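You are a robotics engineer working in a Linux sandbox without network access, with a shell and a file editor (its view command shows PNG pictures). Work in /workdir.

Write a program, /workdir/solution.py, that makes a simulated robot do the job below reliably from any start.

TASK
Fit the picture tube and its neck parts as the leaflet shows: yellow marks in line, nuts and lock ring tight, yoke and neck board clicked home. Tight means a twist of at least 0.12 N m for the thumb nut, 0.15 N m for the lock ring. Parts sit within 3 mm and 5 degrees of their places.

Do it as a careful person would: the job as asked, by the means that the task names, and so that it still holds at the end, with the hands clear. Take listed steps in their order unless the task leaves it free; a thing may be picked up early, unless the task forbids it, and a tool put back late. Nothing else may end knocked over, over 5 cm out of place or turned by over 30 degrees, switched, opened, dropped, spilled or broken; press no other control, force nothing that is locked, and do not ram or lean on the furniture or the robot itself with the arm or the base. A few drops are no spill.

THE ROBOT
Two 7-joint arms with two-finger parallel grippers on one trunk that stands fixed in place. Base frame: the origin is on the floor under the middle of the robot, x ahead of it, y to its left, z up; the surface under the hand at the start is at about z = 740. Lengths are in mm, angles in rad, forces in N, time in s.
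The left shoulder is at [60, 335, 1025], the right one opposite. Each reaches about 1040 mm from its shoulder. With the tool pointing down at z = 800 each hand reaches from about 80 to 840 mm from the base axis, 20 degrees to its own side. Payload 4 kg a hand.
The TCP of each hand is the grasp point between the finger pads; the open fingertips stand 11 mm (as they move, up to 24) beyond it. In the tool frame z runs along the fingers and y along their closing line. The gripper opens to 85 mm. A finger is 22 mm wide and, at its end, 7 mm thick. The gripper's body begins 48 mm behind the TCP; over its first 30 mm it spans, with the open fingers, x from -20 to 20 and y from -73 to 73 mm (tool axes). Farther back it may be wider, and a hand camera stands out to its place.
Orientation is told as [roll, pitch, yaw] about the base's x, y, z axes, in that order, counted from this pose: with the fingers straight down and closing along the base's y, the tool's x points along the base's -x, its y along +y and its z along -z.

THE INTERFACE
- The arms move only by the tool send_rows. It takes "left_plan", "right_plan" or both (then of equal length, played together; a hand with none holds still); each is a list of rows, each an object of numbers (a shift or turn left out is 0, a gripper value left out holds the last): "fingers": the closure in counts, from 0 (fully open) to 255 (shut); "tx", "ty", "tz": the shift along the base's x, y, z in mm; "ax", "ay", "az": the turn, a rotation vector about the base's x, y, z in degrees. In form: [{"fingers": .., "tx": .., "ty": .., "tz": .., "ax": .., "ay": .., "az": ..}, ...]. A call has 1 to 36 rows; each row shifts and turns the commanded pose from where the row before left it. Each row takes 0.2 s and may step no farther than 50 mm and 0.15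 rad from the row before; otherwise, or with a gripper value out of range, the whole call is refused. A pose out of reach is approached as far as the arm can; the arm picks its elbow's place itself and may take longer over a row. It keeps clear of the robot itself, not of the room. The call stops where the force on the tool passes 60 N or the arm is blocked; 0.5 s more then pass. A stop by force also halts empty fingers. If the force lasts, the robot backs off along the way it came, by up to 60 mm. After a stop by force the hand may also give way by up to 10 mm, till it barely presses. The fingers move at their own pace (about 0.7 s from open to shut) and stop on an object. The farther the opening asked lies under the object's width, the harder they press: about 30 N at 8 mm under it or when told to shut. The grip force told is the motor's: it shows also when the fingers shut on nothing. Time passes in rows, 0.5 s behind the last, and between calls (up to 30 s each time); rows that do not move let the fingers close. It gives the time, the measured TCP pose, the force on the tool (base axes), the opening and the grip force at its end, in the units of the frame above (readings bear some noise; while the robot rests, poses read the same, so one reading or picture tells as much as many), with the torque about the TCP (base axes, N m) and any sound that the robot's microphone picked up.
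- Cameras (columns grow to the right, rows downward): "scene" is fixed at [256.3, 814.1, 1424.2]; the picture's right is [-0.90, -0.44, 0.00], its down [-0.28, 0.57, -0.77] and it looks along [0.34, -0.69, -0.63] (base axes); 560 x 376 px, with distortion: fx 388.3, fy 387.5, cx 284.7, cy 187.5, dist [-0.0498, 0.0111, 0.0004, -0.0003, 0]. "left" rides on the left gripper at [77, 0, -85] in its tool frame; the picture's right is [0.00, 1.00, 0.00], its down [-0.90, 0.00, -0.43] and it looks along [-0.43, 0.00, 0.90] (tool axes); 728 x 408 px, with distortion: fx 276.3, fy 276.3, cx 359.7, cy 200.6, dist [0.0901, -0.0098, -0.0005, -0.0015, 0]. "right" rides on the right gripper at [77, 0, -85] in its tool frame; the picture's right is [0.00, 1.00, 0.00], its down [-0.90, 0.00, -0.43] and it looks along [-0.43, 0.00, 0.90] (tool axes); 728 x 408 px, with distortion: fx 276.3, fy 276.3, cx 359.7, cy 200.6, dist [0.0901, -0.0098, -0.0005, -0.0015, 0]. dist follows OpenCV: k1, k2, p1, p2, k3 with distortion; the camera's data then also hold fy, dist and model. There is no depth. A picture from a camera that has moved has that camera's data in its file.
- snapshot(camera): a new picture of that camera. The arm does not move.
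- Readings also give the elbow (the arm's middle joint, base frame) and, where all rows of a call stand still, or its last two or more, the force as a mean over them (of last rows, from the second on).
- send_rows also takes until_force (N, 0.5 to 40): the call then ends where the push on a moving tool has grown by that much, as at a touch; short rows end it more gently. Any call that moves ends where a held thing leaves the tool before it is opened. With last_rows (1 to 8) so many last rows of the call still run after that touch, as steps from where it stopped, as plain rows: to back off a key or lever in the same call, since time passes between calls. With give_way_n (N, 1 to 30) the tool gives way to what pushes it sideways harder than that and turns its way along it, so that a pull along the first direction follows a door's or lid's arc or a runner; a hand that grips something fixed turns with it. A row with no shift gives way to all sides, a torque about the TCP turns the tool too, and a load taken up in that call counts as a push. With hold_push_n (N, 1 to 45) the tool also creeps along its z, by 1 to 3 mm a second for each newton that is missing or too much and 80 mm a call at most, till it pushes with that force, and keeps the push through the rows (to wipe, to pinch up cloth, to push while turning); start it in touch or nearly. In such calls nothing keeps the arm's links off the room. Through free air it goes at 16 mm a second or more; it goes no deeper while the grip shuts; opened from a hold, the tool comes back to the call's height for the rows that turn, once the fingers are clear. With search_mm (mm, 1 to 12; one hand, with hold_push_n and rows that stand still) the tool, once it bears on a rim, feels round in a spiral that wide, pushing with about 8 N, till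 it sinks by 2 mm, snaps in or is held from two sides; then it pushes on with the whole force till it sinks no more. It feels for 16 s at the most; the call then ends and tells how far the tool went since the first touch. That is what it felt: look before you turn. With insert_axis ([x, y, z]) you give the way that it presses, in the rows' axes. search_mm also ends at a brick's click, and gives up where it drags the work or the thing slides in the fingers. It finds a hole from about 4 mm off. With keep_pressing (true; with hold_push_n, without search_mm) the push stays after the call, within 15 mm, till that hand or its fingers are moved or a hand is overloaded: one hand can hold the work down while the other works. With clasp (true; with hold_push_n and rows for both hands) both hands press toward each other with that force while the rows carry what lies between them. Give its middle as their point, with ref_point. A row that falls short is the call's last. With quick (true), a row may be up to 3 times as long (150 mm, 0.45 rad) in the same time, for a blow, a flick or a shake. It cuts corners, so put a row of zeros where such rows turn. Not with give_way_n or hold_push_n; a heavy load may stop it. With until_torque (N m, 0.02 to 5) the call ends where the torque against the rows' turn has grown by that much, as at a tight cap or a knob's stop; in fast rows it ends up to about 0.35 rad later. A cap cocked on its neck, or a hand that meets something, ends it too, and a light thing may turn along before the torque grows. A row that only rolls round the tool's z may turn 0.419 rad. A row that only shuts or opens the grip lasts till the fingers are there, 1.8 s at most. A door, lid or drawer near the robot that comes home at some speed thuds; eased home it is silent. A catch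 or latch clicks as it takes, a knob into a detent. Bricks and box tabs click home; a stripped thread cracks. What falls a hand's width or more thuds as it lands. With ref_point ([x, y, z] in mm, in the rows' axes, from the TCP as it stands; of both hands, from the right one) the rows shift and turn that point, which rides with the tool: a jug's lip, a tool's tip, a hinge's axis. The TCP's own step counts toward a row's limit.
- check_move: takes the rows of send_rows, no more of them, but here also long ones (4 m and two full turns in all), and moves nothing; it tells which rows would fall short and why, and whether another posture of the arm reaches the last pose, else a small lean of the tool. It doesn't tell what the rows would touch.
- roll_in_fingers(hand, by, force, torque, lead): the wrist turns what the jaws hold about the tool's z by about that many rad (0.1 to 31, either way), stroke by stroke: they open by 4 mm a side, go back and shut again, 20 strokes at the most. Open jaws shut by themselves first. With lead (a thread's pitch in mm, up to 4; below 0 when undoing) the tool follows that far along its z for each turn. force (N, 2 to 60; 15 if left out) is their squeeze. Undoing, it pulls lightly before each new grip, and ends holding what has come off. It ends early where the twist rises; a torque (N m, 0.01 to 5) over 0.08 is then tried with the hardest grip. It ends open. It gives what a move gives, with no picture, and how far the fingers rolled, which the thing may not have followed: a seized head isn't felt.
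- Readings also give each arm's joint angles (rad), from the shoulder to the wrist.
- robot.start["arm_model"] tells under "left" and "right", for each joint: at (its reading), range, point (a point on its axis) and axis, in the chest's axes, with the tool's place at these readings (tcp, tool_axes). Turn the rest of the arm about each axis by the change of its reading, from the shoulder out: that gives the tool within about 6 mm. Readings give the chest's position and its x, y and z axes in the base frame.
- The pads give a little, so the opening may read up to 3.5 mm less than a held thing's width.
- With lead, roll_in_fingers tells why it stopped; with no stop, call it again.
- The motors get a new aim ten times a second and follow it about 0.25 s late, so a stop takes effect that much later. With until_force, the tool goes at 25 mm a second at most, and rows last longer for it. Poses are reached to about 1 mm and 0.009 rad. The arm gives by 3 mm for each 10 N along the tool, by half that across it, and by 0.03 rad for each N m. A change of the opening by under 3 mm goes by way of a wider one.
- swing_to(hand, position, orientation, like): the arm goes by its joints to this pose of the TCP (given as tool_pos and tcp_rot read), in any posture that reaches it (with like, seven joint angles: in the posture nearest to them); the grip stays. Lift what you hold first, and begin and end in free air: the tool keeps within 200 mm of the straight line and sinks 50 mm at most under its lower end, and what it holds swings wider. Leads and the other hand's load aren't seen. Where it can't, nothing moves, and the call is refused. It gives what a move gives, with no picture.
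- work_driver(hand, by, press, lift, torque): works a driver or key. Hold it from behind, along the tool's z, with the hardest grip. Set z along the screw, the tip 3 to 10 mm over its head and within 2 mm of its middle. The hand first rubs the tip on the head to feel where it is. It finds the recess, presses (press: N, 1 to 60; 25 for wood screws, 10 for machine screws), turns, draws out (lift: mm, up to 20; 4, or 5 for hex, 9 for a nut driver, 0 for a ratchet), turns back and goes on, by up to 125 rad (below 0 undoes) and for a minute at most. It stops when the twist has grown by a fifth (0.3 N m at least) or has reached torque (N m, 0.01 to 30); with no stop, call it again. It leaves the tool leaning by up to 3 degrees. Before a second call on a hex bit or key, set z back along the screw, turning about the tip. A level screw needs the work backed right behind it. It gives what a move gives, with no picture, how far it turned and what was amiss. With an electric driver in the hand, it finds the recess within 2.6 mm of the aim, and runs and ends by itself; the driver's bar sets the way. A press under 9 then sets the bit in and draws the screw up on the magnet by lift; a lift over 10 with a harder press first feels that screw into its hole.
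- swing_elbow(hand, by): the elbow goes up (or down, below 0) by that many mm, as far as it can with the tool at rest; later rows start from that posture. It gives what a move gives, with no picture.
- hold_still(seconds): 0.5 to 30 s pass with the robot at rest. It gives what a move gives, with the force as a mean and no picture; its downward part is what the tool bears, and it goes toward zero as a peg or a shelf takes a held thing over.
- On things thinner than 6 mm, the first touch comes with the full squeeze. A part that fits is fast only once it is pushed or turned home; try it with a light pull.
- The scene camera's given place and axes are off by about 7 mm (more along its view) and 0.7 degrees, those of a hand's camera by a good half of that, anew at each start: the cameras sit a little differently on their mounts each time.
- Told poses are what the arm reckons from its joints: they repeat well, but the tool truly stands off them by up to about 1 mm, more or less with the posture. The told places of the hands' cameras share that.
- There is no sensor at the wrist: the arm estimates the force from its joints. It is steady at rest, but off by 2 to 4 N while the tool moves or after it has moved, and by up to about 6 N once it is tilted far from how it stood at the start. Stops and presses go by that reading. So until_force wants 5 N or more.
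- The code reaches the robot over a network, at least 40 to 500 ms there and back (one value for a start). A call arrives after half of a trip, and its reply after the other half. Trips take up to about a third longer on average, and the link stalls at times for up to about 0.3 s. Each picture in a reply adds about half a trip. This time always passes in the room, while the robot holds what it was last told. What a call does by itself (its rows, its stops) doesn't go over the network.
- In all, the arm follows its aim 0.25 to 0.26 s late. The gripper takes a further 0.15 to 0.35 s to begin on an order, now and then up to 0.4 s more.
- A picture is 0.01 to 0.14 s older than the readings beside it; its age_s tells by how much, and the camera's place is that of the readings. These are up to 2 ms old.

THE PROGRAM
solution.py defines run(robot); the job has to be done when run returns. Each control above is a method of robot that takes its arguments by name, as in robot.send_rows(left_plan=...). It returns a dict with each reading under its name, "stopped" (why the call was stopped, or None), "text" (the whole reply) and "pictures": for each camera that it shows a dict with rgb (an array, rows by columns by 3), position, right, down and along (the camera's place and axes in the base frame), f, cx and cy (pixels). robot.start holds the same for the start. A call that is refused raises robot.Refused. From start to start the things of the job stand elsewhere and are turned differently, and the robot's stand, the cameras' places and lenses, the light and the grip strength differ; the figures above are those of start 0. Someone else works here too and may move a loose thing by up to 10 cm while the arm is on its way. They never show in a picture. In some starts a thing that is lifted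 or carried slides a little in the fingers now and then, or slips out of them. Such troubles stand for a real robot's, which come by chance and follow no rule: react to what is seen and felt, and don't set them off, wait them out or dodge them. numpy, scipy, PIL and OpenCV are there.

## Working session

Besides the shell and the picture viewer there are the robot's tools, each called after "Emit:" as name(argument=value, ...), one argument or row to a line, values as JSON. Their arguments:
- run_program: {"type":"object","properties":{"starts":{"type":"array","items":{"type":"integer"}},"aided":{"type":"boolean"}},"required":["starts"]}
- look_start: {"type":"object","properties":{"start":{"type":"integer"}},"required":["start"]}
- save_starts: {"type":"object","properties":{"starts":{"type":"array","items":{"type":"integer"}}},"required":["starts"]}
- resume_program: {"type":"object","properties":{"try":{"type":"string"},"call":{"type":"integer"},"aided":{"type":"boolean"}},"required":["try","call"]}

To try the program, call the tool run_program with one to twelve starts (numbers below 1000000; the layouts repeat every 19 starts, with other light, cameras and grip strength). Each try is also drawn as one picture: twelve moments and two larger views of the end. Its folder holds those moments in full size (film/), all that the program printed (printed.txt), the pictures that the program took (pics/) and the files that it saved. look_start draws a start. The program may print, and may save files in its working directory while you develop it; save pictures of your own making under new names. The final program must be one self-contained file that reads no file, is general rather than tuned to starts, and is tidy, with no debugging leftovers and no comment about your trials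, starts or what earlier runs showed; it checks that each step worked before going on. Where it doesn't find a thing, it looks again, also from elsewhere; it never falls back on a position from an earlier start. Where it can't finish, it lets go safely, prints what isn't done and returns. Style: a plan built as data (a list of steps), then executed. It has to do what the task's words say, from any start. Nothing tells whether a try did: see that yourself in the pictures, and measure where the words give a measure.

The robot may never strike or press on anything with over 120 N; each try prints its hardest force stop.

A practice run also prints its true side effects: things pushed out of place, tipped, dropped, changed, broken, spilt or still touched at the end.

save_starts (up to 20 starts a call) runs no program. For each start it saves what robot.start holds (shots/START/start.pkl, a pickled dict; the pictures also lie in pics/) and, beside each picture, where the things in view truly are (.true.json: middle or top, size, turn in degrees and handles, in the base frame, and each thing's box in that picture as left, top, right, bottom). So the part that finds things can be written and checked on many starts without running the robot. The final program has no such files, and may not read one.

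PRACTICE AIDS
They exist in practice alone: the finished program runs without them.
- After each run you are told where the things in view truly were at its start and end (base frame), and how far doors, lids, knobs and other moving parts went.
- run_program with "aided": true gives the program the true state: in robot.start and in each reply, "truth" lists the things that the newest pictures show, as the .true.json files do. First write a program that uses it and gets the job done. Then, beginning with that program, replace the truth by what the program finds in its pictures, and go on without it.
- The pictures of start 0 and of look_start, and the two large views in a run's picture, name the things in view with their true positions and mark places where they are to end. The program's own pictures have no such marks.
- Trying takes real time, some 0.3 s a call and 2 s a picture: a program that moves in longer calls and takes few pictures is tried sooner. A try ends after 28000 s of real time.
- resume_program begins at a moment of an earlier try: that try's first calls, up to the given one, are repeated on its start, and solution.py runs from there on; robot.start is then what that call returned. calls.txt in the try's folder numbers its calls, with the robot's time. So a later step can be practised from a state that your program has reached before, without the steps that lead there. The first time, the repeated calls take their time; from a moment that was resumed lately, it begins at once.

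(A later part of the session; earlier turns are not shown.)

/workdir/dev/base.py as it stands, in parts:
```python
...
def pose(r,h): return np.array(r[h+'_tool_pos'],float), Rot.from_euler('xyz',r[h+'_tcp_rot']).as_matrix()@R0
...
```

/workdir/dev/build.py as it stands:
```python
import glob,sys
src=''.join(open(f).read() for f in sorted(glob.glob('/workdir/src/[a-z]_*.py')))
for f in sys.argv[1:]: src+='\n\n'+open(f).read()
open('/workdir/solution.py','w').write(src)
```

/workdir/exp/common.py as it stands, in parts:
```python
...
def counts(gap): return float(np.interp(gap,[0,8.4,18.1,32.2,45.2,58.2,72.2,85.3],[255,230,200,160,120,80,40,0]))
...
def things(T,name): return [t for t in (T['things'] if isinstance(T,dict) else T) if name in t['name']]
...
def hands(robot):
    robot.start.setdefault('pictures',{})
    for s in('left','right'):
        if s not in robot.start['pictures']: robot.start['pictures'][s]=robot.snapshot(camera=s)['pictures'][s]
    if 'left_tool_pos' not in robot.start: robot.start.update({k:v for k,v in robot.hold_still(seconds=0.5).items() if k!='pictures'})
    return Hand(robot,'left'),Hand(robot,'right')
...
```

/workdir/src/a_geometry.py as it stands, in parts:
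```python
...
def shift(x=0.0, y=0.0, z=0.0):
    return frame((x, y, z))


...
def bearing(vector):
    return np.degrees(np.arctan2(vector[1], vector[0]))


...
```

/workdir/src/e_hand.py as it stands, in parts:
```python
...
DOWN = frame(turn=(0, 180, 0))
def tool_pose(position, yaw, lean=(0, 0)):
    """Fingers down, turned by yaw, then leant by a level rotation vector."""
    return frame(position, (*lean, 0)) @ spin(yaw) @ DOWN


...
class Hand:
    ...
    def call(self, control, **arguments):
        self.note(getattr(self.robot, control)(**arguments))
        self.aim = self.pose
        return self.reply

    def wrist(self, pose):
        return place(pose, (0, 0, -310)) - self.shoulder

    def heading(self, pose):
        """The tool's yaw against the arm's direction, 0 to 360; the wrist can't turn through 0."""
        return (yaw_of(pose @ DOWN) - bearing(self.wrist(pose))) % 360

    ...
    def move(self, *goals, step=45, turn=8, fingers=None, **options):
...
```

```bash
cd /workdir; cat > dev/last.sh <<'EOF'
d=$(ls -d /workdir/runs/* | tail -1); echo $d; cat $d/printed.txt | sed -E 's/"(left|right) joints allow[^]]*\]"//; s/: the force on the tool changed by as much as was asked; the commanded pose now lies on the row.s line, as far along as the tool got//g'; tail -1 $d/calls.txt
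EOF
bash dev/last.sh
```

```text
/workdir/runs/013_start4
back t 206.5 [518.9  54.5 914.8] [ 0.29  0.11 -0.11] F [ 0.6 -1.2  0.2] T [0.16, 0.14, -0.06] gap 47.7 0.2 stop None []
turn -281 t 212.1 [518.5  53.8 913.7] [ 0.11  0.17 79.41] F [ 0.4 -3.3  0.7] T [-0.03, -0.05, -0.09] gap 38.7 26.3 stop None []
   TRUTH {'name': 'television front', 'centre': [520.0, 30.0, 760.0], 'yaw': -89.0, 'tilt': 0, 'foot_top_z': [740.0, 779.0]}
   TRUTH {'name': 'deflection yoke', 'centre': [519.0, 55.0, 863.0], 'yaw': -88.0, 'tilt': 0, 'foot_top_z': [826.0, 900.0]}
   TRUTH {'name': 'lock ring', 'centre': [519.0, 55.0, 894.0], 'yaw': 123.0, 'tilt': 0, 'foot_top_z': [888.0, 900.0]}
back t 217.8 [518.3  53.9 912.7] [0.11 0.   0.  ] F [ 0.8  0.5 -0.2] T [-0.13, 0.08, -0.11] gap 48.0 0.1 stop None []
turn -281 t 223.4 [518.4  53.9 912.7] [ 0.    0.23 79.41] F [ 2.2 -2.4  3.9] T [0.01, 0.27, -0.02] gap 40.0 25.7 stop None []
   TRUTH {'name': 'television front', 'centre': [520.0, 30.0, 760.0], 'yaw': -89.0, 'tilt': 0, 'foot_top_z': [740.0, 779.0]}
   TRUTH {'name': 'deflection yoke', 'centre': [519.0, 55.0, 863.0], 'yaw': -88.0, 'tilt': 0, 'foot_top_z': [826.0, 900.0]}
   TRUTH {'name': 'lock ring', 'centre': [519.0, 55.0, 894.0], 'yaw': -156.0, 'tilt': 0, 'foot_top_z': [888.0, 900.0]}
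back t 229.3 [518.7  54.2 912.4] [ 0.4   0.   -0.11] F [-0.4  0.6  1.7] T [-0.09, -0.05, -0.06] gap 48.0 0.1 stop None []
turn -281 t 234.7 [518.4  54.3 911.5] [ 0.   -0.11 79.47] F [ 0.  -3.8  3.5] T [0.27, 0.02, -0.01] gap 39.7 25.4 stop None []
   TRUTH {'name': 'television front', 'centre': [520.0, 30.0, 760.0], 'yaw': -89.0, 'tilt': 0, 'foot_top_z': [740.0, 779.0]}
   TRUTH {'name': 'deflection yoke', 'centre': [519.0, 55.0, 863.0], 'yaw': -88.0, 'tilt': 0, 'foot_top_z': [826.0, 900.0]}
   TRUTH {'name': 'lock ring', 'centre': [519.0, 55.0, 893.0], 'yaw': -77.0, 'tilt': 0, 'foot_top_z': [887.0, 899.0]}
back t 240.5 [518.1  54.1 911. ] [ 0.29  0.23 -0.23] F [ 2.6 -0.3 -0.5] T [0.17, 0.28, -0.06] gap 47.7 0.1 stop None []
turn -257 t 245.8 [518.8  54.1 909.9] [ -0.11   0.11 103.48] F [ 2.7 -0.2  0.2] T [0.11, 0.01, -0.42] gap 38.7 25.8 stop stopped in row 15 (right hand): the torque grew by the amount asked; the commanded pose is now the measured one [, 'stopped in row 15 (right hand): the torque grew by the amount asked; the commanded pose is now the measured one']
   TRUTH {'name': 'television front', 'centre': [520.0, 30.0, 760.0], 'yaw': -89.0, 'tilt': 0, 'foot_top_z': [740.0, 779.0]}
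   TRUTH {'name': 'deflection yoke', 'centre': [519.0, 55.0, 863.0], 'yaw': -88.0, 'tilt': 0, 'foot_top_z': [826.0, 900.0]}
   TRUTH {'name': 'lock ring', 'centre': [519.0, 55.0, 892.0], 'yaw': 28.0, 'tilt': 0, 'foot_top_z': [886.0, 898.0]}
still t 247.5 [518.8  54.1 910. ] [  0.11   0.11 103.93] F [ 2.68 -1.36 -0.74] T [0.24, -0.08, -0.28] gap 38.7 25.6 stop None []
more t 248.4 [518.5  54.5 910. ] [  0.     0.   100.21] F [ 1.8 -2.3  0.9] T [0.24, 0.03, 0.38] gap 38.7 25.1 stop None []
more t 249.4 [518.8  54.5 910. ] [ 0.    0.   95.28] F [ 1.4 -1.3 -0.2] T [0.06, 0.13, 0.44] gap 38.7 25.6 stop None []
more t 250.3 [519.3  54.7 909.7] [-0.06  0.   90.41] F [ 4.9 -0.2 -0.1] T [0.24, 0.3, 0.4] gap 38.7 26.0 stop None []
more t 251.2 [519.3  54.8 909.7] [-0.23 -0.11 85.31] F [3.7 1.2 0.5] T [-0.05, 0.13, 0.48] gap 38.7 25.8 stop None []
more t 252.2 [519.5  54.4 909.7] [-0.29 -0.29 80.39] F [ 3.6 -0.9 -1. ] T [0.23, 0.13, 0.61] gap 39.0 27.8 stop None []
more t 253.6 [519.6  54.1 909.7] [-0.11 -0.11 75.  ] F [ 2.1 -0.5  0.2] T [0.28, -0.25, 0.19] gap 39.7 25.6 stop None []
   TRUTH {'name': 'television front', 'centre': [520.0, 30.0, 760.0], 'yaw': -89.0, 'tilt': 0, 'foot_top_z': [740.0, 779.0]}
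   TRUTH {'name': 'purple magnet ring', 'centre': [521.0, 51.0, 864.0], 'yaw': -68.0, 'tilt': 0, 'foot_top_z': [862.0, 866.0]}
   TRUTH {'name': 'purple magnet ring', 'centre': [524.0, 54.0, 868.0], 'yaw': -10.0, 'tilt': 0, 'foot_top_z': [866.0, 870.0]}
   TRUTH {'name': 'white magnet ring', 'centre': [523.0, 58.0, 872.0], 'yaw': 52.0, 'tilt': 0, 'foot_top_z': [870.0, 874.0]}
   TRUTH {'name': 'white magnet ring', 'centre': [518.0, 59.0, 876.0], 'yaw': 111.0, 'tilt': 0, 'foot_top_z': [874.0, 878.0]}
   TRUTH {'name': 'green magnet ring', 'centre': [517.0, 51.0, 884.0], 'yaw': -127.0, 'tilt': 0, 'foot_top_z': [882.0, 886.0]}
   TRUTH {'name': 'green magnet ring', 'centre': [515.0, 56.0, 880.0], 'yaw': 171.0, 'tilt': 0, 'foot_top_z': [878.0, 882.0]}
   TRUTH {'name': 'deflection yoke', 'centre': [520.0, 55.0, 863.0], 'yaw': -89.0, 'tilt': 0, 'foot_top_z': [826.0, 900.0]}
   TRUTH {'name': 'lock ring', 'centre': [520.0, 55.0, 892.0], 'yaw': 10.0, 'tilt': 0, 'foot_top_z': [886.0, 898.0]}
open t 255.3 [518.4  54.  909.9] [-0.17 -0.11 74.43] F [ 1.07 -0.27  0.2 ] T [0.24, -0.02, -0.15] gap 48.0 0.0 stop None []
roll t 268.3 [519.5  54.2 910.3] [-0.29 -0.23 74.2 ] F [ 0.62 -0.63 -0.16] T [0.13, 0.05, -0.07] gap 58.9 0.1 stop the twist at the wrist rose to the torque asked for ['fingers rolled: 0.0', 'strokes: 2', 'stopped: the twist at the wrist rose to the torque asked for']
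   TRUTH {'name': 'television front', 'centre': [520.0, 30.0, 760.0], 'yaw': -89.0, 'tilt': 0, 'foot_top_z': [740.0, 779.0]}
   TRUTH {'name': 'purple magnet ring', 'centre': [521.0, 51.0, 864.0], 'yaw': -66.0, 'tilt': 0, 'foot_top_z': [862.0, 866.0]}
   TRUTH {'name': 'purple magnet ring', 'centre': [524.0, 54.0, 868.0], 'yaw': -8.0, 'tilt': 0, 'foot_top_z': [866.0, 870.0]}
   TRUTH {'name': 'white magnet ring', 'centre': [523.0, 58.0, 872.0], 'yaw': 53.0, 'tilt': 0, 'foot_top_z': [870.0, 874.0]}
   TRUTH {'name': 'white magnet ring', 'centre': [518.0, 59.0, 876.0], 'yaw': 113.0, 'tilt': 0, 'foot_top_z': [874.0, 878.0]}
   TRUTH {'name': 'green magnet ring', 'centre': [517.0, 51.0, 884.0], 'yaw': -126.0, 'tilt': 0, 'foot_top_z': [882.0, 886.0]}
   TRUTH {'name': 'green magnet ring', 'centre': [515.0, 55.0, 880.0], 'yaw': 173.0, 'tilt': 0, 'foot_top_z': [878.0, 882.0]}
   TRUTH {'name': 'deflection yoke', 'centre': [520.0, 55.0, 863.0], 'yaw': -87.0, 'tilt': 0, 'foot_top_z': [826.0, 900.0]}
   TRUTH {'name': 'lock ring', 'centre': [520.0, 55.0, 892.0], 'yaw': 11.0, 'tilt': 0, 'foot_top_z': [886.0, 898.0]}
164 268.6 s snapshot
```

```bash
cd /workdir; cat > exp/e7.py <<'EOF'
def run(robot):
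    L,R=hands(robot); T=robot.start['truth']; out=dict(start={k:v for k,v in robot.start.items()},views=[])
    def take(h,tag):
        q=robot.snapshot(camera=h.side); out['views'].append(dict(tag=tag,side=h.side,picture=q['pictures'][h.side],gap=h.gap,pose=h.pose,truth=q['truth']))
        print(tag,h.side,h.pose[:3,3],h.joints,h.reply[h.side+'_elbow'],h.reply['time'],'reach' in h.reply['text'])
    f=things(T,'front')[0]; c=np.array(f['centre'][:2],float)
    def cal(h):
        for k,(rho,gap) in enumerate(((60,30),(180,55),(300,85))):
            if h.side=='right': rho=360-rho
            d=c-h.shoulder[:2]; n=np.linalg.norm(d); p=h.shoulder[:2]+d/n*min(n,640)
            h.move(tool_pose((*p,980),bearing(d)+rho),fingers=counts(gap)); take(h,'cal%d'%k)
    R.move(tool_pose((540,-420,1080),-90)); take(R,'s')
    for y in(420,250,85): L.move(tool_pose((540,y,1080),90)); take(L,'s')
    cal(L); L.move(tool_pose((330,480,1080),-90)); take(L,'park')
    for y in(-250,-85): R.move(tool_pose((540,y,1080),-90)); take(R,'s')
    cal(R)
    pickle.dump(out,open('survey.pkl','wb'))
EOF
python3 dev/build.py exp/common.py exp/e7.py
```

```text
(no output)
```

Emit:
run_program(
  starts=[0,1,3,7],
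  aided=true,
)

```text
start 0: the program ran to its end; ended at 47 s after 26 calls; force stops 0; side effects: none; picture: runs/014_start0/film.png
truly, at the start (base frame, mm): television front middle [574.0, 56.0, 760.0], turned 148.0 degrees; picture tube middle [696.0, 385.0, 846.0], turned 148.0 degrees; purple magnet ring middle [541.0, -156.0, 758.0], turned 80.0 degrees; purple magnet ring middle [599.0, -254.0, 758.0], turned -100.0 degrees; white magnet ring middle [480.0, -156.0, 758.0], turned 92.0 degrees; white magnet ring middle [540.0, -254.0, 758.0], turned -88.0 degrees; green magnet ring middle [481.0, -254.0, 758.0], turned -76.0 degrees; green magnet ring middle [599.0, -156.0, 758.0], turned 104.0 degrees; thumb nut middle [461.0, 465.0, 749.0], turned -14.0 degrees; thumb nut middle [423.0, 331.0, 749.0], turned -141.0 degrees; thumb nut middle [467.0, 397.0, 749.0], turned -43.0 degrees; thumb nut middle [790.0, 227.0, 749.0], turned 45.0 degrees; deflection yoke middle [799.0, -47.0, 777.0], turned 39.0 degrees; lock ring middle [720.0, -165.0, 754.0], turned 66.0 degrees; neck board middle [624.0, -364.0, 754.0], turned -42.0 degrees; ring board middle [610.0, -205.0, 749.0], turned -90.0 degrees
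truly, at the end (base frame, mm): television front middle [574.0, 56.0, 760.0], turned 148.0 degrees; picture tube middle [696.0, 385.0, 846.0], turned 148.0 degrees; purple magnet ring middle [541.0, -156.0, 758.0], turned 80.0 degrees; white magnet ring middle [480.0, -156.0, 758.0], turned 92.0 degrees; green magnet ring middle [599.0, -156.0, 758.0], turned 104.0 degrees; thumb nut middle [461.0, 465.0, 749.0], turned -14.0 degrees; thumb nut middle [423.0, 331.0, 749.0], turned -141.0 degrees; thumb nut middle [467.0, 397.0, 749.0], turned -43.0 degrees; thumb nut middle [790.0, 227.0, 749.0], turned 45.0 degrees; deflection yoke middle [799.0, -47.0, 777.0], turned 39.0 degrees; lock ring middle [720.0, -165.0, 754.0], turned 66.0 degrees; ring board middle [610.0, -205.0, 749.0], turned -90.0 degrees; tube board middle [620.0, 330.0, 747.0], turned -90.0 degrees; picture tube leaflet middle [988.0, 104.0, 873.0], turned -80.0 degrees
s right [ 540.2 -420.2 1078.8] [-0.56  0.51 -0.67  1.19  0.3   1.54  1.52] [226.0, -443.1, 1393.9] 3.2 False
s left [ 540.2  420.  1080.3] [-0.38  0.45 -0.33  1.19  0.14  1.53  1.65] [228.0, 403.0, 1404.0] 7.1 False
s left [ 540.1  248.8 1080.4] [-0.05  0.46 -0.37  1.19  0.16  1.53  1.28] [243.2, 344.8, 1403.1] 9.5 False
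s left [ 540.2   85.  1079.8] [ 0.29  0.6  -0.38  0.96  0.21  1.62  0.97] [287.2, 267.1, 1374.0] 11.9 False
cal0 left [574.1  56.  980.5] [ 0.24  0.78 -0.58  1.02  0.39  1.44  1.87] [345.1, 268.0, 1328.0] 15.1 False
cal1 left [574.1  56.1 981.2] [ 0.44  0.71 -0.1   1.03  0.07  1.4  -0.04] [310.2, 218.1, 1344.0] 19.9 False
cal2 left [574.2  55.7 980.8] [ 0.66  0.72  0.37  1.05 -0.24  1.41 -1.94] [281.8, 163.9, 1341.0] 24.4 False
park left [ 329.9  480.5 1080.4] [ 0.16 -0.02  0.67  1.77  0.02  1.39 -1.07] [54.8, 338.0, 1445.8] 28.6 False
s right [ 540.6 -249.9 1078.8] [-0.23  0.51 -0.7   1.19  0.32  1.55  1.15] [256.0, -382.0, 1393.9] 31.0 False
s right [ 540.4  -85.2 1079.1] [ 0.18  0.64 -0.66  0.96  0.38  1.64  0.86] [305.0, -293.0, 1365.0] 33.4 False
cal0 right [567.6  52.3 979.9] [ 0.41  0.97 -0.82  0.7   0.65  1.64  1.83] [379.1, -198.0, 1265.1] 36.9 False
cal1 right [568.2  51.3 980.1] [ 0.5   0.91 -0.47  0.71  0.36  1.58 -0.15] [353.2, -178.0, 1286.1] 41.5 False
cal2 right [568.5  51.8 980. ] [ 0.61  0.87 -0.09  0.73  0.07  1.54 -2.12] [326.0, -148.9, 1296.1] 46.0 False

start 1: the program ran to its end; ended at 43 s after 26 calls; force stops 0; side effects: none; picture: runs/014_start1/film.png
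truly, at the start (base frame, mm): television front middle [748.0, 35.0, 760.0], turned 68.0 degrees; picture tube middle [740.0, 337.0, 846.0], turned 45.0 degrees; purple magnet ring middle [591.0, -206.0, 758.0], turned 80.0 degrees; purple magnet ring middle [649.0, -304.0, 758.0], turned -100.0 degrees; white magnet ring middle [530.0, -206.0, 758.0], turned 92.0 degrees; white magnet ring middle [590.0, -304.0, 758.0], turned -88.0 degrees; green magnet ring middle [531.0, -304.0, 758.0], turned -76.0 degrees; green magnet ring middle [649.0, -206.0, 758.0], turned 104.0 degrees; thumb nut middle [516.0, 14.0, 749.0], turned 32.0 degrees; thumb nut middle [593.0, 118.0, 749.0], turned 163.0 degrees; thumb nut middle [506.0, 173.0, 749.0], turned -63.0 degrees; thumb nut middle [542.0, 59.0, 749.0], turned -58.0 degrees; deflection yoke middle [639.0, -385.0, 777.0], turned -18.0 degrees; lock ring middle [735.0, -357.0, 751.0], turned 105.0 degrees; neck board middle [551.0, -40.0, 754.0], turned 174.0 degrees; ring board middle [660.0, -255.0, 749.0], turned -90.0 degrees
truly, at the end (base frame, mm): television front middle [748.0, 35.0, 760.0], turned 68.0 degrees; picture tube middle [740.0, 337.0, 846.0], turned 45.0 degrees; purple magnet ring middle [649.0, -304.0, 758.0], turned -100.0 degrees; white magnet ring middle [590.0, -304.0, 758.0], turned -88.0 degrees; green magnet ring middle [531.0, -304.0, 758.0], turned -76.0 degrees; thumb nut middle [516.0, 14.0, 749.0], turned 32.0 degrees; thumb nut middle [593.0, 118.0, 749.0], turned 163.0 degrees; thumb nut middle [506.0, 173.0, 749.0], turned -63.0 degrees; thumb nut middle [542.0, 59.0, 749.0], turned -58.0 degrees; deflection yoke middle [639.0, -385.0, 777.0], turned -18.0 degrees; lock ring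 middle [735.0, -357.0, 751.0], turned 105.0 degrees; neck board middle [551.0, -40.0, 754.0], turned 174.0 degrees; ring board middle [660.0, -255.0, 749.0], turned -90.0 degrees; tube board middle [664.0, 318.0, 747.0], turned -95.0 degrees; picture tube leaflet middle [1015.0, 99.0, 873.0], turned -83.0 degrees
s right [ 541.4 -420.3 1081.1] [-0.25  0.43 -0.11  1.19  0.05  1.52  1.73] [230.2, -379.0, 1407.1] 7.4 False
s left [ 539.6  420.5 1080.4] [-0.26  0.43 -0.12  1.19  0.05  1.52  1.72] [229.0, 380.9, 1406.9] 10.6 False
s left [ 539.3  249.7 1079.4] [ 0.05  0.43 -0.19  1.2   0.08  1.51  1.34] [236.0, 326.1, 1407.0] 12.2 False
s left [ 539.6   85.1 1079.9] [ 0.37  0.58 -0.22  0.97  0.12  1.61  1.02] [275.9, 253.1, 1378.0] 13.9 False
cal0 left [646.4  78.6 979.6] [ 0.29  0.91 -0.37  0.69  0.29  1.58  1.98] [378.3, 241.1, 1286.0] 16.2 False
cal1 left [646.8  79.1 979.9] [ 0.4   0.88  0.    0.71 -0.    1.56  0.01] [360.1, 208.0, 1293.9] 19.9 False
cal2 left [646.8  78.5 980. ] [ 0.54  0.89  0.41  0.72 -0.32  1.58 -1.95] [344.9, 168.1, 1288.9] 23.9 False
park left [ 331.2  478.9 1079.9] [ 0.15 -0.02  0.66  1.76  0.01  1.4  -1.07] [58.0, 337.0, 1446.1] 27.9 False
s right [ 541.3 -249.5 1080.6] [ 0.08  0.43 -0.14  1.2   0.06  1.52  1.36] [235.9, -321.0, 1407.1] 29.5 False
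s right [ 541.8  -86.5 1080.9] [ 0.38  0.58 -0.18  0.97  0.1   1.61  1.04] [274.0, -249.9, 1378.0] 31.8 False
cal0 right [627.4 -31.7 981.1] [ 0.38  0.92 -0.35  0.66  0.28  1.6   2.  ] [372.0, -212.0, 1282.0] 34.1 False
cal1 right [627.2 -30.6 980.7] [ 0.48  0.89  0.01  0.68 -0.01  1.57  0.01] [351.0, -181.8, 1290.1] 38.9 False
cal2 right [627.2 -30.9 980.9] [ 0.6   0.89  0.37  0.7  -0.29  1.58 -1.97] [335.0, -149.0, 1287.0] 42.8 False

start 3: the program ran to its end; ended at 34 s after 26 calls; force stops 0; side effects: none; picture: runs/014_start3/film.png
truly, at the start (base frame, mm): television front middle [625.0, 13.0, 760.0], turned 91.0 degrees; picture tube middle [655.0, 347.0, 846.0], turned -60.0 degrees; purple magnet ring middle [541.0, -206.0, 758.0], turned 80.0 degrees; purple magnet ring middle [599.0, -304.0, 758.0], turned -100.0 degrees; white magnet ring middle [480.0, -206.0, 758.0], turned 92.0 degrees; white magnet ring middle [540.0, -304.0, 758.0], turned -88.0 degrees; green magnet ring middle [481.0, -304.0, 758.0], turned -76.0 degrees; green magnet ring middle [599.0, -206.0, 758.0], turned 104.0 degrees; thumb nut middle [504.0, 61.0, 749.0], turned -69.0 degrees; thumb nut middle [486.0, -66.0, 749.0], turned 26.0 degrees; thumb nut middle [470.0, 355.0, 747.0], turned 108.0 degrees; thumb nut middle [744.0, 32.0, 749.0], turned 48.0 degrees; deflection yoke middle [705.0, -384.0, 777.0], turned -107.0 degrees; lock ring middle [819.0, -166.0, 746.0], turned -2.0 degrees; neck board middle [780.0, -63.0, 754.0], turned -110.0 degrees; ring board middle [610.0, -255.0, 749.0], turned -90.0 degrees
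truly, at the end (base frame, mm): television front middle [625.0, 13.0, 760.0], turned 91.0 degrees; picture tube middle [655.0, 347.0, 846.0], turned -60.0 degrees; purple magnet ring middle [541.0, -206.0, 758.0], turned 80.0 degrees; purple magnet ring middle [599.0, -304.0, 758.0], turned -100.0 degrees; white magnet ring middle [480.0, -206.0, 758.0], turned 92.0 degrees; white magnet ring middle [540.0, -304.0, 758.0], turned -88.0 degrees; green magnet ring middle [481.0, -304.0, 758.0], turned -76.0 degrees; green magnet ring middle [599.0, -206.0, 758.0], turned 104.0 degrees; thumb nut middle [504.0, 61.0, 749.0], turned -69.0 degrees; thumb nut middle [486.0, -66.0, 749.0], turned 26.0 degrees; thumb nut middle [470.0, 355.0, 747.0], turned 108.0 degrees; thumb nut middle [744.0, 32.0, 749.0], turned 48.0 degrees; deflection yoke middle [705.0, -384.0, 777.0], turned -107.0 degrees; lock ring middle [819.0, -166.0, 746.0], turned -2.0 degrees; neck board middle [780.0, -63.0, 754.0], turned -110.0 degrees; ring board middle [610.0, -255.0, 749.0], turned -90.0 degrees
s right [ 540.9 -420.2 1080.3] [ 2.34 -0.61  2.02  1.22  0.54  1.62  1.36] [234.8, -490.0, 1372.2] 3.1 False
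s left [ 539.4  420.2 1080.3] [-0.15  0.42  0.07  1.21 -0.04  1.51  1.79] [231.1, 361.1, 1408.1] 6.2 False
s left [ 539.3  250.8 1079.6] [ 0.15  0.42 -0.01  1.21  0.    1.51  1.41] [231.0, 309.1, 1408.9] 8.5 False
s left [ 539.8   85.  1080.5] [ 0.44  0.56 -0.06  0.98  0.03  1.6   1.08] [265.0, 238.0, 1379.8] 10.1 False
cal0 left [617.   17.6 980.3] [ 0.44  0.89 -0.22  0.69  0.18  1.57  2.03] [358.1, 196.1, 1289.9] 12.5 False
cal1 left [617.   16.7 979.8] [ 0.55  0.88  0.13  0.69 -0.1   1.57  0.06] [340.1, 164.1, 1291.0] 17.2 False
cal2 left [617.1  17.2 979.8] [ 0.68  0.9   0.52  0.72 -0.4   1.59 -1.92] [322.0, 128.0, 1285.1] 21.3 False
park left [ 330.5  479.  1080.2] [ 0.32 -0.03  0.81  1.77  0.02  1.4  -1.08] [56.0, 339.0, 1445.8] 25.5 False
s right [ 540.8 -250.2 1079.8] [ 2.7  -0.59  2.06  1.23  0.52  1.6   1.03] [273.2, -413.9, 1377.9] 27.1 False
s right [ 539.7  -86.8 1079.7] [ 3.06 -0.87  1.68  1.02  0.91  1.84  0.58] [378.0, -343.0, 1300.1] 29.6 False
cal0 right [ 539.7  -87.  1079.6] [ 3.06 -0.87  1.68  1.02  0.91  1.84  0.58] [378.0, -343.0, 1300.1] 31.1 True
cal1 right [ 541.9  -86.  1078.6] [ 3.07 -0.87  1.68  1.01  0.91  1.84  0.56] [379.1, -341.9, 1298.9] 32.6 True
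cal2 right [ 544.2  -85.7 1076.3] [ 3.06 -0.87  1.69  1.02  0.9   1.81  0.49] [377.9, -343.9, 1300.9] 34.0 True

start 7: the program ran to its end; ended at 36 s after 26 calls; force stops 0; side effects: none; picture: runs/014_start7/film.png
truly, at the start (base frame, mm): television front middle [495.0, 4.0, 760.0], turned 100.0 degrees; picture tube middle [596.0, 375.0, 843.0], turned 84.0 degrees; purple magnet ring middle [441.0, -206.0, 758.0], turned 80.0 degrees; purple magnet ring middle [499.0, -304.0, 758.0], turned -100.0 degrees; white magnet ring middle [380.0, -206.0, 758.0], turned 92.0 degrees; white magnet ring middle [440.0, -304.0, 758.0], turned -88.0 degrees; green magnet ring middle [381.0, -304.0, 758.0], turned -76.0 degrees; green magnet ring middle [499.0, -206.0, 758.0], turned 104.0 degrees; thumb nut middle [364.0, -1.0, 749.0], turned -41.0 degrees; thumb nut middle [665.0, 198.0, 757.0], turned 32.0 degrees; thumb nut middle [446.0, 443.0, 749.0], turned -179.0 degrees; thumb nut middle [487.0, 258.0, 757.0], turned 0.0 degrees; deflection yoke middle [685.0, -157.0, 781.0], turned -171.0 degrees; lock ring middle [563.0, -378.0, 746.0], turned 9.0 degrees; neck board middle [428.0, -413.0, 754.0], turned 80.0 degrees; tube board middle [527.0, 278.0, 747.0], turned -90.0 degrees
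truly, at the end (base frame, mm): television front middle [495.0, 4.0, 760.0], turned 100.0 degrees; picture tube middle [596.0, 375.0, 843.0], turned 84.0 degrees; purple magnet ring middle [441.0, -206.0, 758.0], turned 80.0 degrees; purple magnet ring middle [499.0, -304.0, 758.0], turned -100.0 degrees; white magnet ring middle [380.0, -206.0, 758.0], turned 92.0 degrees; white magnet ring middle [440.0, -304.0, 758.0], turned -88.0 degrees; green magnet ring middle [381.0, -304.0, 758.0], turned -76.0 degrees; green magnet ring middle [499.0, -206.0, 758.0], turned 104.0 degrees; thumb nut middle [364.0, -1.0, 749.0], turned -41.0 degrees; thumb nut middle [665.0, 198.0, 757.0], turned 32.0 degrees; thumb nut middle [446.0, 443.0, 749.0], turned -179.0 degrees; thumb nut middle [487.0, 258.0, 757.0], turned 0.0 degrees; deflection yoke middle [685.0, -157.0, 781.0], turned -171.0 degrees; lock ring middle [563.0, -378.0, 746.0], turned 9.0 degrees; neck board middle [428.0, -413.0, 754.0], turned 80.0 degrees; ring board middle [510.0, -255.0, 749.0], turned -90.0 degrees
s right [ 539.7 -419.4 1079.4] [ 2.35 -0.6   2.05  1.23  0.52  1.6   1.37] [232.9, -485.1, 1376.0] 3.1 False
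s left [ 540.1  421.  1079.1] [-0.25  0.43 -0.09  1.2   0.04  1.51  1.73] [229.1, 377.8, 1407.0] 6.6 False
s left [ 539.8  249.9 1079.7] [ 0.07  0.43 -0.16  1.2   0.07  1.51  1.35] [235.1, 322.9, 1408.1] 8.5 False
s left [ 540.6   85.6 1079.3] [ 0.38  0.58 -0.19  0.97  0.11  1.6   1.03] [274.0, 251.0, 1377.9] 10.4 False
cal0 left [495.    5.1 979.1] [ 0.41  0.65 -0.44  1.22  0.27  1.33  1.91] [294.1, 235.0, 1361.0] 13.3 False
cal1 left [495.    4.8 979.6] [ 0.66  0.61  0.04  1.23 -0.02  1.31  0.03] [252.9, 187.0, 1371.0] 17.6 False
cal2 left [495.1   4.4 979.1] [ 0.93  0.64  0.54  1.24 -0.32  1.34 -1.85] [217.0, 132.0, 1361.1] 21.6 False
park left [ 329.4  481.2 1078.8] [ 0.45 -0.04  0.95  1.78  0.03  1.39 -1.08] [53.8, 342.0, 1445.0] 25.3 False
s right [ 539.6 -249.3 1079.3] [ 2.71 -0.58  2.09  1.24  0.5   1.59  1.04] [271.0, -411.0, 1380.1] 27.2 False
s right [ 539.   -86.5 1079.6] [ 3.06 -0.89  1.65  1.02  0.93  1.85  0.56] [381.9, -344.0, 1295.9] 30.0 False
cal0 right [ 538.9  -86.6 1079.6] [ 3.06 -0.89  1.65  1.02  0.93  1.85  0.56] [381.2, -344.0, 1296.0] 31.9 True
cal1 right [ 536.6  -81.4 1072.4] [ 3.06 -0.86  1.71  1.05  0.88  1.8   0.5 ] [375.0, -341.9, 1304.0] 33.8 True
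cal2 right [ 531.2  -71.7 1060. ] [ 3.06 -0.85  1.74  1.1   0.86  1.74  0.06] [374.0, -341.9, 1304.9] 35.6 True
```

```bash
cd /workdir; bash dev/last.sh; ls -la --time-style=full-iso runs/01[4-7]*/survey.pkl
```

```text
/workdir/runs/014_start7
s right [ 539.7 -419.4 1079.4] [ 2.35 -0.6   2.05  1.23  0.52  1.6   1.37] [232.9, -485.1, 1376.0] 3.1 False
s left [ 540.1  421.  1079.1] [-0.25  0.43 -0.09  1.2   0.04  1.51  1.73] [229.1, 377.8, 1407.0] 6.6 False
s left [ 539.8  249.9 1079.7] [ 0.07  0.43 -0.16  1.2   0.07  1.51  1.35] [235.1, 322.9, 1408.1] 8.5 False
s left [ 540.6   85.6 1079.3] [ 0.38  0.58 -0.19  0.97  0.11  1.6   1.03] [274.0, 251.0, 1377.9] 10.4 False
cal0 left [495.    5.1 979.1] [ 0.41  0.65 -0.44  1.22  0.27  1.33  1.91] [294.1, 235.0, 1361.0] 13.3 False
cal1 left [495.    4.8 979.6] [ 0.66  0.61  0.04  1.23 -0.02  1.31  0.03] [252.9, 187.0, 1371.0] 17.6 False
cal2 left [495.1   4.4 979.1] [ 0.93  0.64  0.54  1.24 -0.32  1.34 -1.85] [217.0, 132.0, 1361.1] 21.6 False
park left [ 329.4  481.2 1078.8] [ 0.45 -0.04  0.95  1.78  0.03  1.39 -1.08] [53.8, 342.0, 1445.0] 25.3 False
s right [ 539.6 -249.3 1079.3] [ 2.71 -0.58  2.09  1.24  0.5   1.59  1.04] [271.0, -411.0, 1380.1] 27.2 False
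s right [ 539.   -86.5 1079.6] [ 3.06 -0.89  1.65  1.02  0.93  1.85  0.56] [381.9, -344.0, 1295.9] 30.0 False
cal0 right [ 538.9  -86.6 1079.6] [ 3.06 -0.89  1.65  1.02  0.93  1.85  0.56] [381.2, -344.0, 1296.0] 31.9 True
cal1 right [ 536.6  -81.4 1072.4] [ 3.06 -0.86  1.71  1.05  0.88  1.8   0.5 ] [375.0, -341.9, 1304.0] 33.8 True
cal2 right [ 531.2  -71.7 1060. ] [ 3.06 -0.85  1.74  1.1   0.86  1.74  0.06] [374.0, -341.9, 1304.9] 35.6 True
26 35.9 s snapshot
-rw-r--r-- 1 agent agent 14044372 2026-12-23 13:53:06.398188835 +0000 runs/014_start0/survey.pkl
-rw-r--r-- 1 agent agent 14044028 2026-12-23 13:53:02.838188664 +0000 runs/014_start1/survey.pkl
-rw-r--r-- 1 agent agent 14044230 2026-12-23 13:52:53.434188215 +0000 runs/014_start3/survey.pkl
-rw-r--r-- 1 agent agent 14044655 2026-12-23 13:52:48.902187998 +0000 runs/014_start7/survey.pkl
```

```bash
cd /workdir; cat >> src/e_hand.py <<'EOF'

    def swing(self, goal):
        """Goes to a pose in free air by the joints, into the plain posture with the elbow up."""
        like = [-self.sense * np.radians(bearing(self.wrist(goal))), 0.5, 0, 1.2, 0, 1.5,
                self.sense * np.radians(180 - self.heading(goal))]
        self.call("swing_to", hand=self.side, position=goal[:3, 3].tolist(), like=np.array(like).tolist(),
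                  orientation=Rotation.from_matrix((goal @ DOWN)[:3, :3]).as_euler("xyz").tolist())
EOF
python3 - <<'EOF'
s=open('exp/e7.py').read()
s=s.replace("""    R.move(tool_pose((540,-420,1080),-90)); take(R,'s')
""","""    for h in (R,L): h.move(shift(z=1100-h.pose[2,3])@h.pose)
    R.swing(tool_pose((540,-420,1080),-90)); take(R,'s')
    L.swing(tool_pose((540,420,1080),90))
""").replace("(330,480,1080),-90","(430,520,1080),90")
open('exp/e7.py','w').write(s)
EOF
python3 dev/build.py exp/common.py exp/e7.py
```

```text
(no output)
```

Emit:
run_program(
  starts=[21,22,24,25,26,27,29,11,12,13,16,17],
  aided=true,
)

```text
start 21: the program ran to its end; ended at 69 s after 29 calls; force stops 0; side effects: none; picture: runs/015_start21/film.png
truly, at the start (base frame, mm): television front middle [578.0, -117.0, 760.0], turned 1.0 degrees; picture tube middle [677.0, 304.0, 846.0], turned -24.0 degrees; purple magnet ring middle [491.0, -256.0, 758.0], turned 80.0 degrees; purple magnet ring middle [549.0, -354.0, 758.0], turned -100.0 degrees; white magnet ring middle [430.0, -256.0, 758.0], turned 92.0 degrees; white magnet ring middle [490.0, -354.0, 758.0], turned -88.0 degrees; green magnet ring middle [431.0, -354.0, 758.0], turned -76.0 degrees; green magnet ring middle [549.0, -256.0, 758.0], turned 104.0 degrees; thumb nut middle [674.0, 183.0, 757.0], turned -156.0 degrees; thumb nut middle [647.0, 4.0, 749.0], turned 139.0 degrees; thumb nut middle [585.0, 64.0, 749.0], turned -83.0 degrees; thumb nut middle [379.0, 170.0, 749.0], turned -47.0 degrees; deflection yoke middle [640.0, -467.0, 777.0], turned -129.0 degrees; lock ring middle [514.0, 65.0, 746.0], turned 101.0 degrees; neck board middle [686.0, -309.0, 762.0], turned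 -101.0 degrees; pilot bulb middle [650.0, 460.0, 765.0], turned -90.0 degrees
truly, at the end (base frame, mm): television front middle [578.0, -117.0, 760.0], turned 1.0 degrees; picture tube middle [677.0, 304.0, 846.0], turned -24.0 degrees; purple magnet ring middle [491.0, -256.0, 758.0], turned 80.0 degrees; purple magnet ring middle [549.0, -354.0, 758.0], turned -100.0 degrees; white magnet ring middle [490.0, -354.0, 758.0], turned -88.0 degrees; green magnet ring middle [431.0, -354.0, 758.0], turned -76.0 degrees; green magnet ring middle [549.0, -256.0, 758.0], turned 104.0 degrees; thumb nut middle [674.0, 183.0, 757.0], turned -156.0 degrees; thumb nut middle [647.0, 4.0, 749.0], turned 139.0 degrees; thumb nut middle [585.0, 64.0, 749.0], turned -83.0 degrees; thumb nut middle [379.0, 170.0, 749.0], turned -47.0 degrees; deflection yoke middle [640.0, -467.0, 777.0], turned -129.0 degrees; lock ring middle [514.0, 65.0, 746.0], turned 101.0 degrees; ring board middle [560.0, -305.0, 749.0], turned -90.0 degrees; cartridge fuse middle [650.0, 550.0, 764.0], turned -90.0 degrees; pilot bulb middle [650.0, 460.0, 765.0], turned -90.0 degrees
s right [ 539.7 -419.6 1079.8] [-0.21  0.43 -0.04  1.21  0.01  1.51  1.75] [228.7, -372.2, 1407.8] 15.5 False
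s left [ 540.6  419.3 1079.8] [-0.23  0.43 -0.07  1.2   0.02  1.51  1.74] [229.1, 373.9, 1407.9] 30.3 False
s left [ 540.4  248.6 1080.2] [ 0.12  0.43 -0.09  1.2   0.04  1.51  1.38] [234.1, 315.0, 1407.9] 32.5 False
s left [ 540.3   84.1 1080.2] [ 0.41  0.57 -0.13  0.97  0.07  1.61  1.06] [270.1, 244.0, 1378.9] 34.7 False
cal0 left [542.7 -86.1 980.1] [ 0.6   0.9  -0.36  0.7   0.29  1.58  1.99] [335.1, 149.1, 1287.0] 38.1 False
cal1 left [542.6 -86.6 980.8] [ 0.71  0.88  0.    0.7  -0.    1.56  0.01] [308.9, 123.1, 1293.9] 42.5 False
cal2 left [543.6 -85.6 980. ] [ 0.83  0.88  0.37  0.72 -0.28  1.57 -1.96] [284.0, 94.0, 1290.9] 46.9 False
park left [ 430.8  519.2 1079.5] [-0.7   0.27 -0.31  1.45  0.09  1.44  1.97] [141.1, 407.1, 1430.0] 52.8 False
s right [ 540.3 -249.7 1080.4] [ 0.1   0.43 -0.11  1.2   0.05  1.52  1.37] [235.0, -317.8, 1407.0] 55.0 False
s right [ 539.9  -85.  1079.5] [ 0.4   0.58 -0.15  0.97  0.08  1.61  1.05] [272.0, -246.1, 1378.1] 57.2 False
cal0 right [ 578.3 -117.9  980.4] [ 0.24  0.67 -0.31  1.14  0.2   1.36  1.96] [315.0, -274.9, 1355.1] 60.0 False
cal1 right [ 578.3 -117.8  979.6] [ 0.46  0.65  0.15  1.15 -0.1   1.35  0.06] [289.9, -221.2, 1360.0] 64.3 False
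cal2 right [ 578.  -117.3  980.3] [ 0.71  0.69  0.65  1.17 -0.41  1.4  -1.82] [270.8, -158.9, 1346.1] 68.7 False

start 22: the program ran to its end; ended at 53 s after 29 calls; force stops 0; side effects: none; picture: runs/015_start22/film.png
truly, at the start (base frame, mm): television front middle [625.0, 13.0, 760.0], turned 91.0 degrees; picture tube middle [655.0, 347.0, 846.0], turned -60.0 degrees; purple magnet ring middle [541.0, -206.0, 758.0], turned 80.0 degrees; purple magnet ring middle [599.0, -304.0, 758.0], turned -100.0 degrees; white magnet ring middle [480.0, -206.0, 758.0], turned 92.0 degrees; white magnet ring middle [540.0, -304.0, 758.0], turned -88.0 degrees; green magnet ring middle [481.0, -304.0, 758.0], turned -76.0 degrees; green magnet ring middle [599.0, -206.0, 758.0], turned 104.0 degrees; thumb nut middle [504.0, 61.0, 749.0], turned -69.0 degrees; thumb nut middle [486.0, -66.0, 749.0], turned 26.0 degrees; thumb nut middle [470.0, 355.0, 747.0], turned 108.0 degrees; thumb nut middle [744.0, 32.0, 749.0], turned 48.0 degrees; deflection yoke middle [705.0, -384.0, 777.0], turned -107.0 degrees; lock ring middle [819.0, -166.0, 746.0], turned -2.0 degrees; neck board middle [780.0, -63.0, 754.0], turned -110.0 degrees; ring board middle [610.0, -255.0, 749.0], turned -90.0 degrees
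truly, at the end (base frame, mm): television front middle [625.0, 13.0, 760.0], turned 91.0 degrees; picture tube middle [655.0, 347.0, 846.0], turned -60.0 degrees; purple magnet ring middle [541.0, -206.0, 758.0], turned 80.0 degrees; purple magnet ring middle [599.0, -304.0, 758.0], turned -100.0 degrees; white magnet ring middle [480.0, -206.0, 758.0], turned 92.0 degrees; white magnet ring middle [540.0, -304.0, 758.0], turned -88.0 degrees; green magnet ring middle [481.0, -304.0, 758.0], turned -76.0 degrees; green magnet ring middle [599.0, -206.0, 758.0], turned 104.0 degrees; thumb nut middle [504.0, 61.0, 749.0], turned -69.0 degrees; thumb nut middle [486.0, -66.0, 749.0], turned 26.0 degrees; thumb nut middle [470.0, 355.0, 747.0], turned 108.0 degrees; thumb nut middle [744.0, 32.0, 749.0], turned 48.0 degrees; deflection yoke middle [705.0, -384.0, 777.0], turned -107.0 degrees; lock ring middle [819.0, -166.0, 746.0], turned -2.0 degrees; neck board middle [780.0, -63.0, 754.0], turned -110.0 degrees; ring board middle [610.0, -255.0, 749.0], turned -90.0 degrees
s right [ 539.6 -420.1 1080.1] [-0.19  0.43 -0.01  1.2   0.01  1.51  1.75] [230.0, -369.0, 1408.0] 15.1 False
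s left [ 540.1  420.  1080. ] [-0.19  0.43 -0.    1.2   0.01  1.51  1.75] [231.2, 368.1, 1407.9] 19.0 False
s left [ 540.3  250.2 1079.4] [ 0.12  0.43 -0.08  1.2   0.03  1.51  1.39] [233.9, 315.0, 1408.1] 21.4 False
s left [ 539.7   85.6 1080. ] [ 0.41  0.57 -0.12  0.98  0.07  1.6   1.06] [269.0, 244.0, 1380.1] 23.1 False
cal0 left [617.7  16.6 980.4] [ 0.42  0.91 -0.31  0.68  0.24  1.58  2.  ] [364.0, 200.8, 1285.9] 26.3 False
cal1 left [617.5  17.  980.4] [ 0.53  0.88  0.06  0.7  -0.04  1.56  0.03] [343.1, 170.8, 1292.0] 30.1 False
cal2 left [617.3  17.1 980.3] [ 0.64  0.89  0.42  0.71 -0.32  1.58 -1.95] [325.9, 138.0, 1287.9] 33.9 False
park left [ 428.5  521.  1079.1] [-0.45  0.25  0.04  1.47 -0.01  1.43  2.07] [150.0, 380.0, 1433.0] 39.4 False
s right [ 540.4 -249.6 1079.6] [ 0.12  0.43 -0.08  1.2   0.04  1.51  1.38] [233.9, -314.9, 1408.1] 41.0 False
s right [ 540.5  -85.  1079.7] [ 0.41  0.57 -0.12  0.97  0.07  1.6   1.05] [270.2, -244.0, 1378.9] 42.6 False
cal0 right [608.    1.1 980.4] [ 0.44  0.91 -0.33  0.68  0.25  1.58  2.01] [360.9, -192.8, 1285.1] 45.1 False
cal1 right [607.6   1.5 980.3] [ 0.55  0.88  0.04  0.7  -0.04  1.56  0.02] [338.9, -164.2, 1292.2] 49.1 False
cal2 right [607.2   1.7 979.7] [ 0.67  0.89  0.41  0.72 -0.31  1.57 -1.95] [320.0, -130.2, 1288.9] 52.9 False

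start 24: the program ran to its end; ended at 61 s after 29 calls; force stops 0; side effects: none; picture: runs/015_start24/film.png
truly, at the start (base frame, mm): television front middle [568.0, -23.0, 760.0], turned 83.0 degrees; picture tube middle [586.0, 323.0, 844.0], turned -18.0 degrees; purple magnet ring middle [445.0, -252.0, 758.0], turned 79.0 degrees; purple magnet ring middle [502.0, -351.0, 758.0], turned -101.0 degrees; white magnet ring middle [384.0, -251.0, 758.0], turned 91.0 degrees; white magnet ring middle [443.0, -351.0, 758.0], turned -89.0 degrees; green magnet ring middle [384.0, -350.0, 758.0], turned -77.0 degrees; green magnet ring middle [503.0, -253.0, 758.0], turned 103.0 degrees; thumb nut middle [420.0, 42.0, 749.0], turned -27.0 degrees; thumb nut middle [433.0, 99.0, 749.0], turned 166.0 degrees; thumb nut middle [410.0, -17.0, 749.0], turned 99.0 degrees; thumb nut middle [440.0, 373.0, 749.0], turned -95.0 degrees; deflection yoke middle [590.0, -223.0, 785.0], turned -31.0 degrees; lock ring middle [708.0, -77.0, 746.0], turned -106.0 degrees; neck board middle [546.0, -441.0, 754.0], turned -47.0 degrees; red loom middle [620.0, -586.0, 743.0]
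truly, at the end (base frame, mm): television front middle [568.0, -23.0, 760.0], turned 83.0 degrees; picture tube middle [586.0, 323.0, 844.0], turned -18.0 degrees; purple magnet ring middle [445.0, -252.0, 758.0], turned 79.0 degrees; purple magnet ring middle [502.0, -351.0, 758.0], turned -101.0 degrees; white magnet ring middle [443.0, -351.0, 758.0], turned -89.0 degrees; green magnet ring middle [503.0, -253.0, 758.0], turned 103.0 degrees; thumb nut middle [420.0, 42.0, 749.0], turned -27.0 degrees; thumb nut middle [433.0, 99.0, 749.0], turned 166.0 degrees; thumb nut middle [410.0, -17.0, 749.0], turned 99.0 degrees; thumb nut middle [440.0, 373.0, 749.0], turned -95.0 degrees; deflection yoke middle [590.0, -223.0, 785.0], turned -31.0 degrees; lock ring middle [708.0, -77.0, 746.0], turned -106.0 degrees; neck board middle [546.0, -441.0, 754.0], turned -47.0 degrees; tube board middle [520.0, 230.0, 747.0], turned -90.0 degrees; picture tube leaflet middle [891.0, 8.0, 873.0], turned -99.0 degrees; cartridge fuse middle [600.0, 550.0, 764.0], turned -90.0 degrees
s right [ 539.8 -420.  1080. ] [-0.23  0.43 -0.07  1.2   0.03  1.51  1.74] [228.9, -375.2, 1408.0] 15.9 False
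s left [ 540.2  419.8 1080. ] [-0.2   0.43 -0.02  1.2   0.01  1.51  1.75] [230.9, 370.0, 1407.0] 20.8 False
s left [ 539.1  250.8 1080.1] [ 0.1   0.43 -0.09  1.21  0.04  1.51  1.38] [233.0, 316.8, 1408.0] 23.6 False
s left [ 539.7   85.6 1079.5] [ 0.4   0.57 -0.13  0.98  0.07  1.6   1.05] [270.1, 246.0, 1379.9] 25.8 False
cal0 left [566.9 -22.4 980.1] [ 0.47  0.84 -0.36  0.83  0.27  1.51  1.97] [340.1, 194.0, 1307.9] 28.9 False
cal1 left [567.2 -21.4 980.2] [ 0.64  0.81  0.09  0.85 -0.06  1.49  0.04] [307.0, 154.1, 1316.0] 33.2 False
cal2 left [567.6 -21.7 980.3] [ 0.79  0.83  0.49  0.86 -0.35  1.52 -1.9 ] [284.0, 113.1, 1307.0] 37.6 False
park left [ 429.   521.9 1079.3] [-0.5   0.25 -0.01  1.46 -0.    1.43  2.05] [148.8, 384.7, 1432.1] 43.4 False
s right [ 540.4 -249.8 1080.2] [ 0.11  0.43 -0.1   1.2   0.05  1.51  1.37] [234.0, -317.0, 1408.1] 45.4 False
s right [ 540.3  -86.2 1079.8] [ 0.4   0.57 -0.14  0.98  0.08  1.6   1.05] [269.9, -246.9, 1380.2] 48.3 False
cal0 right [568.1 -23.5 979.9] [ 0.39  0.77 -0.37  0.97  0.26  1.45  1.96] [332.0, -226.2, 1327.9] 51.3 False
cal1 right [568.2 -23.  980.2] [ 0.58  0.73  0.1   0.99 -0.07  1.42  0.06] [299.0, -179.0, 1336.0] 56.4 False
cal2 right [568.2 -22.3 980.3] [ 0.79  0.77  0.57  1.   -0.39  1.46 -1.86] [271.1, -125.2, 1326.0] 60.7 False

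start 25: the program ran to its end; ended at 62 s after 29 calls; force stops 0; side effects: none; picture: runs/015_start25/film.png
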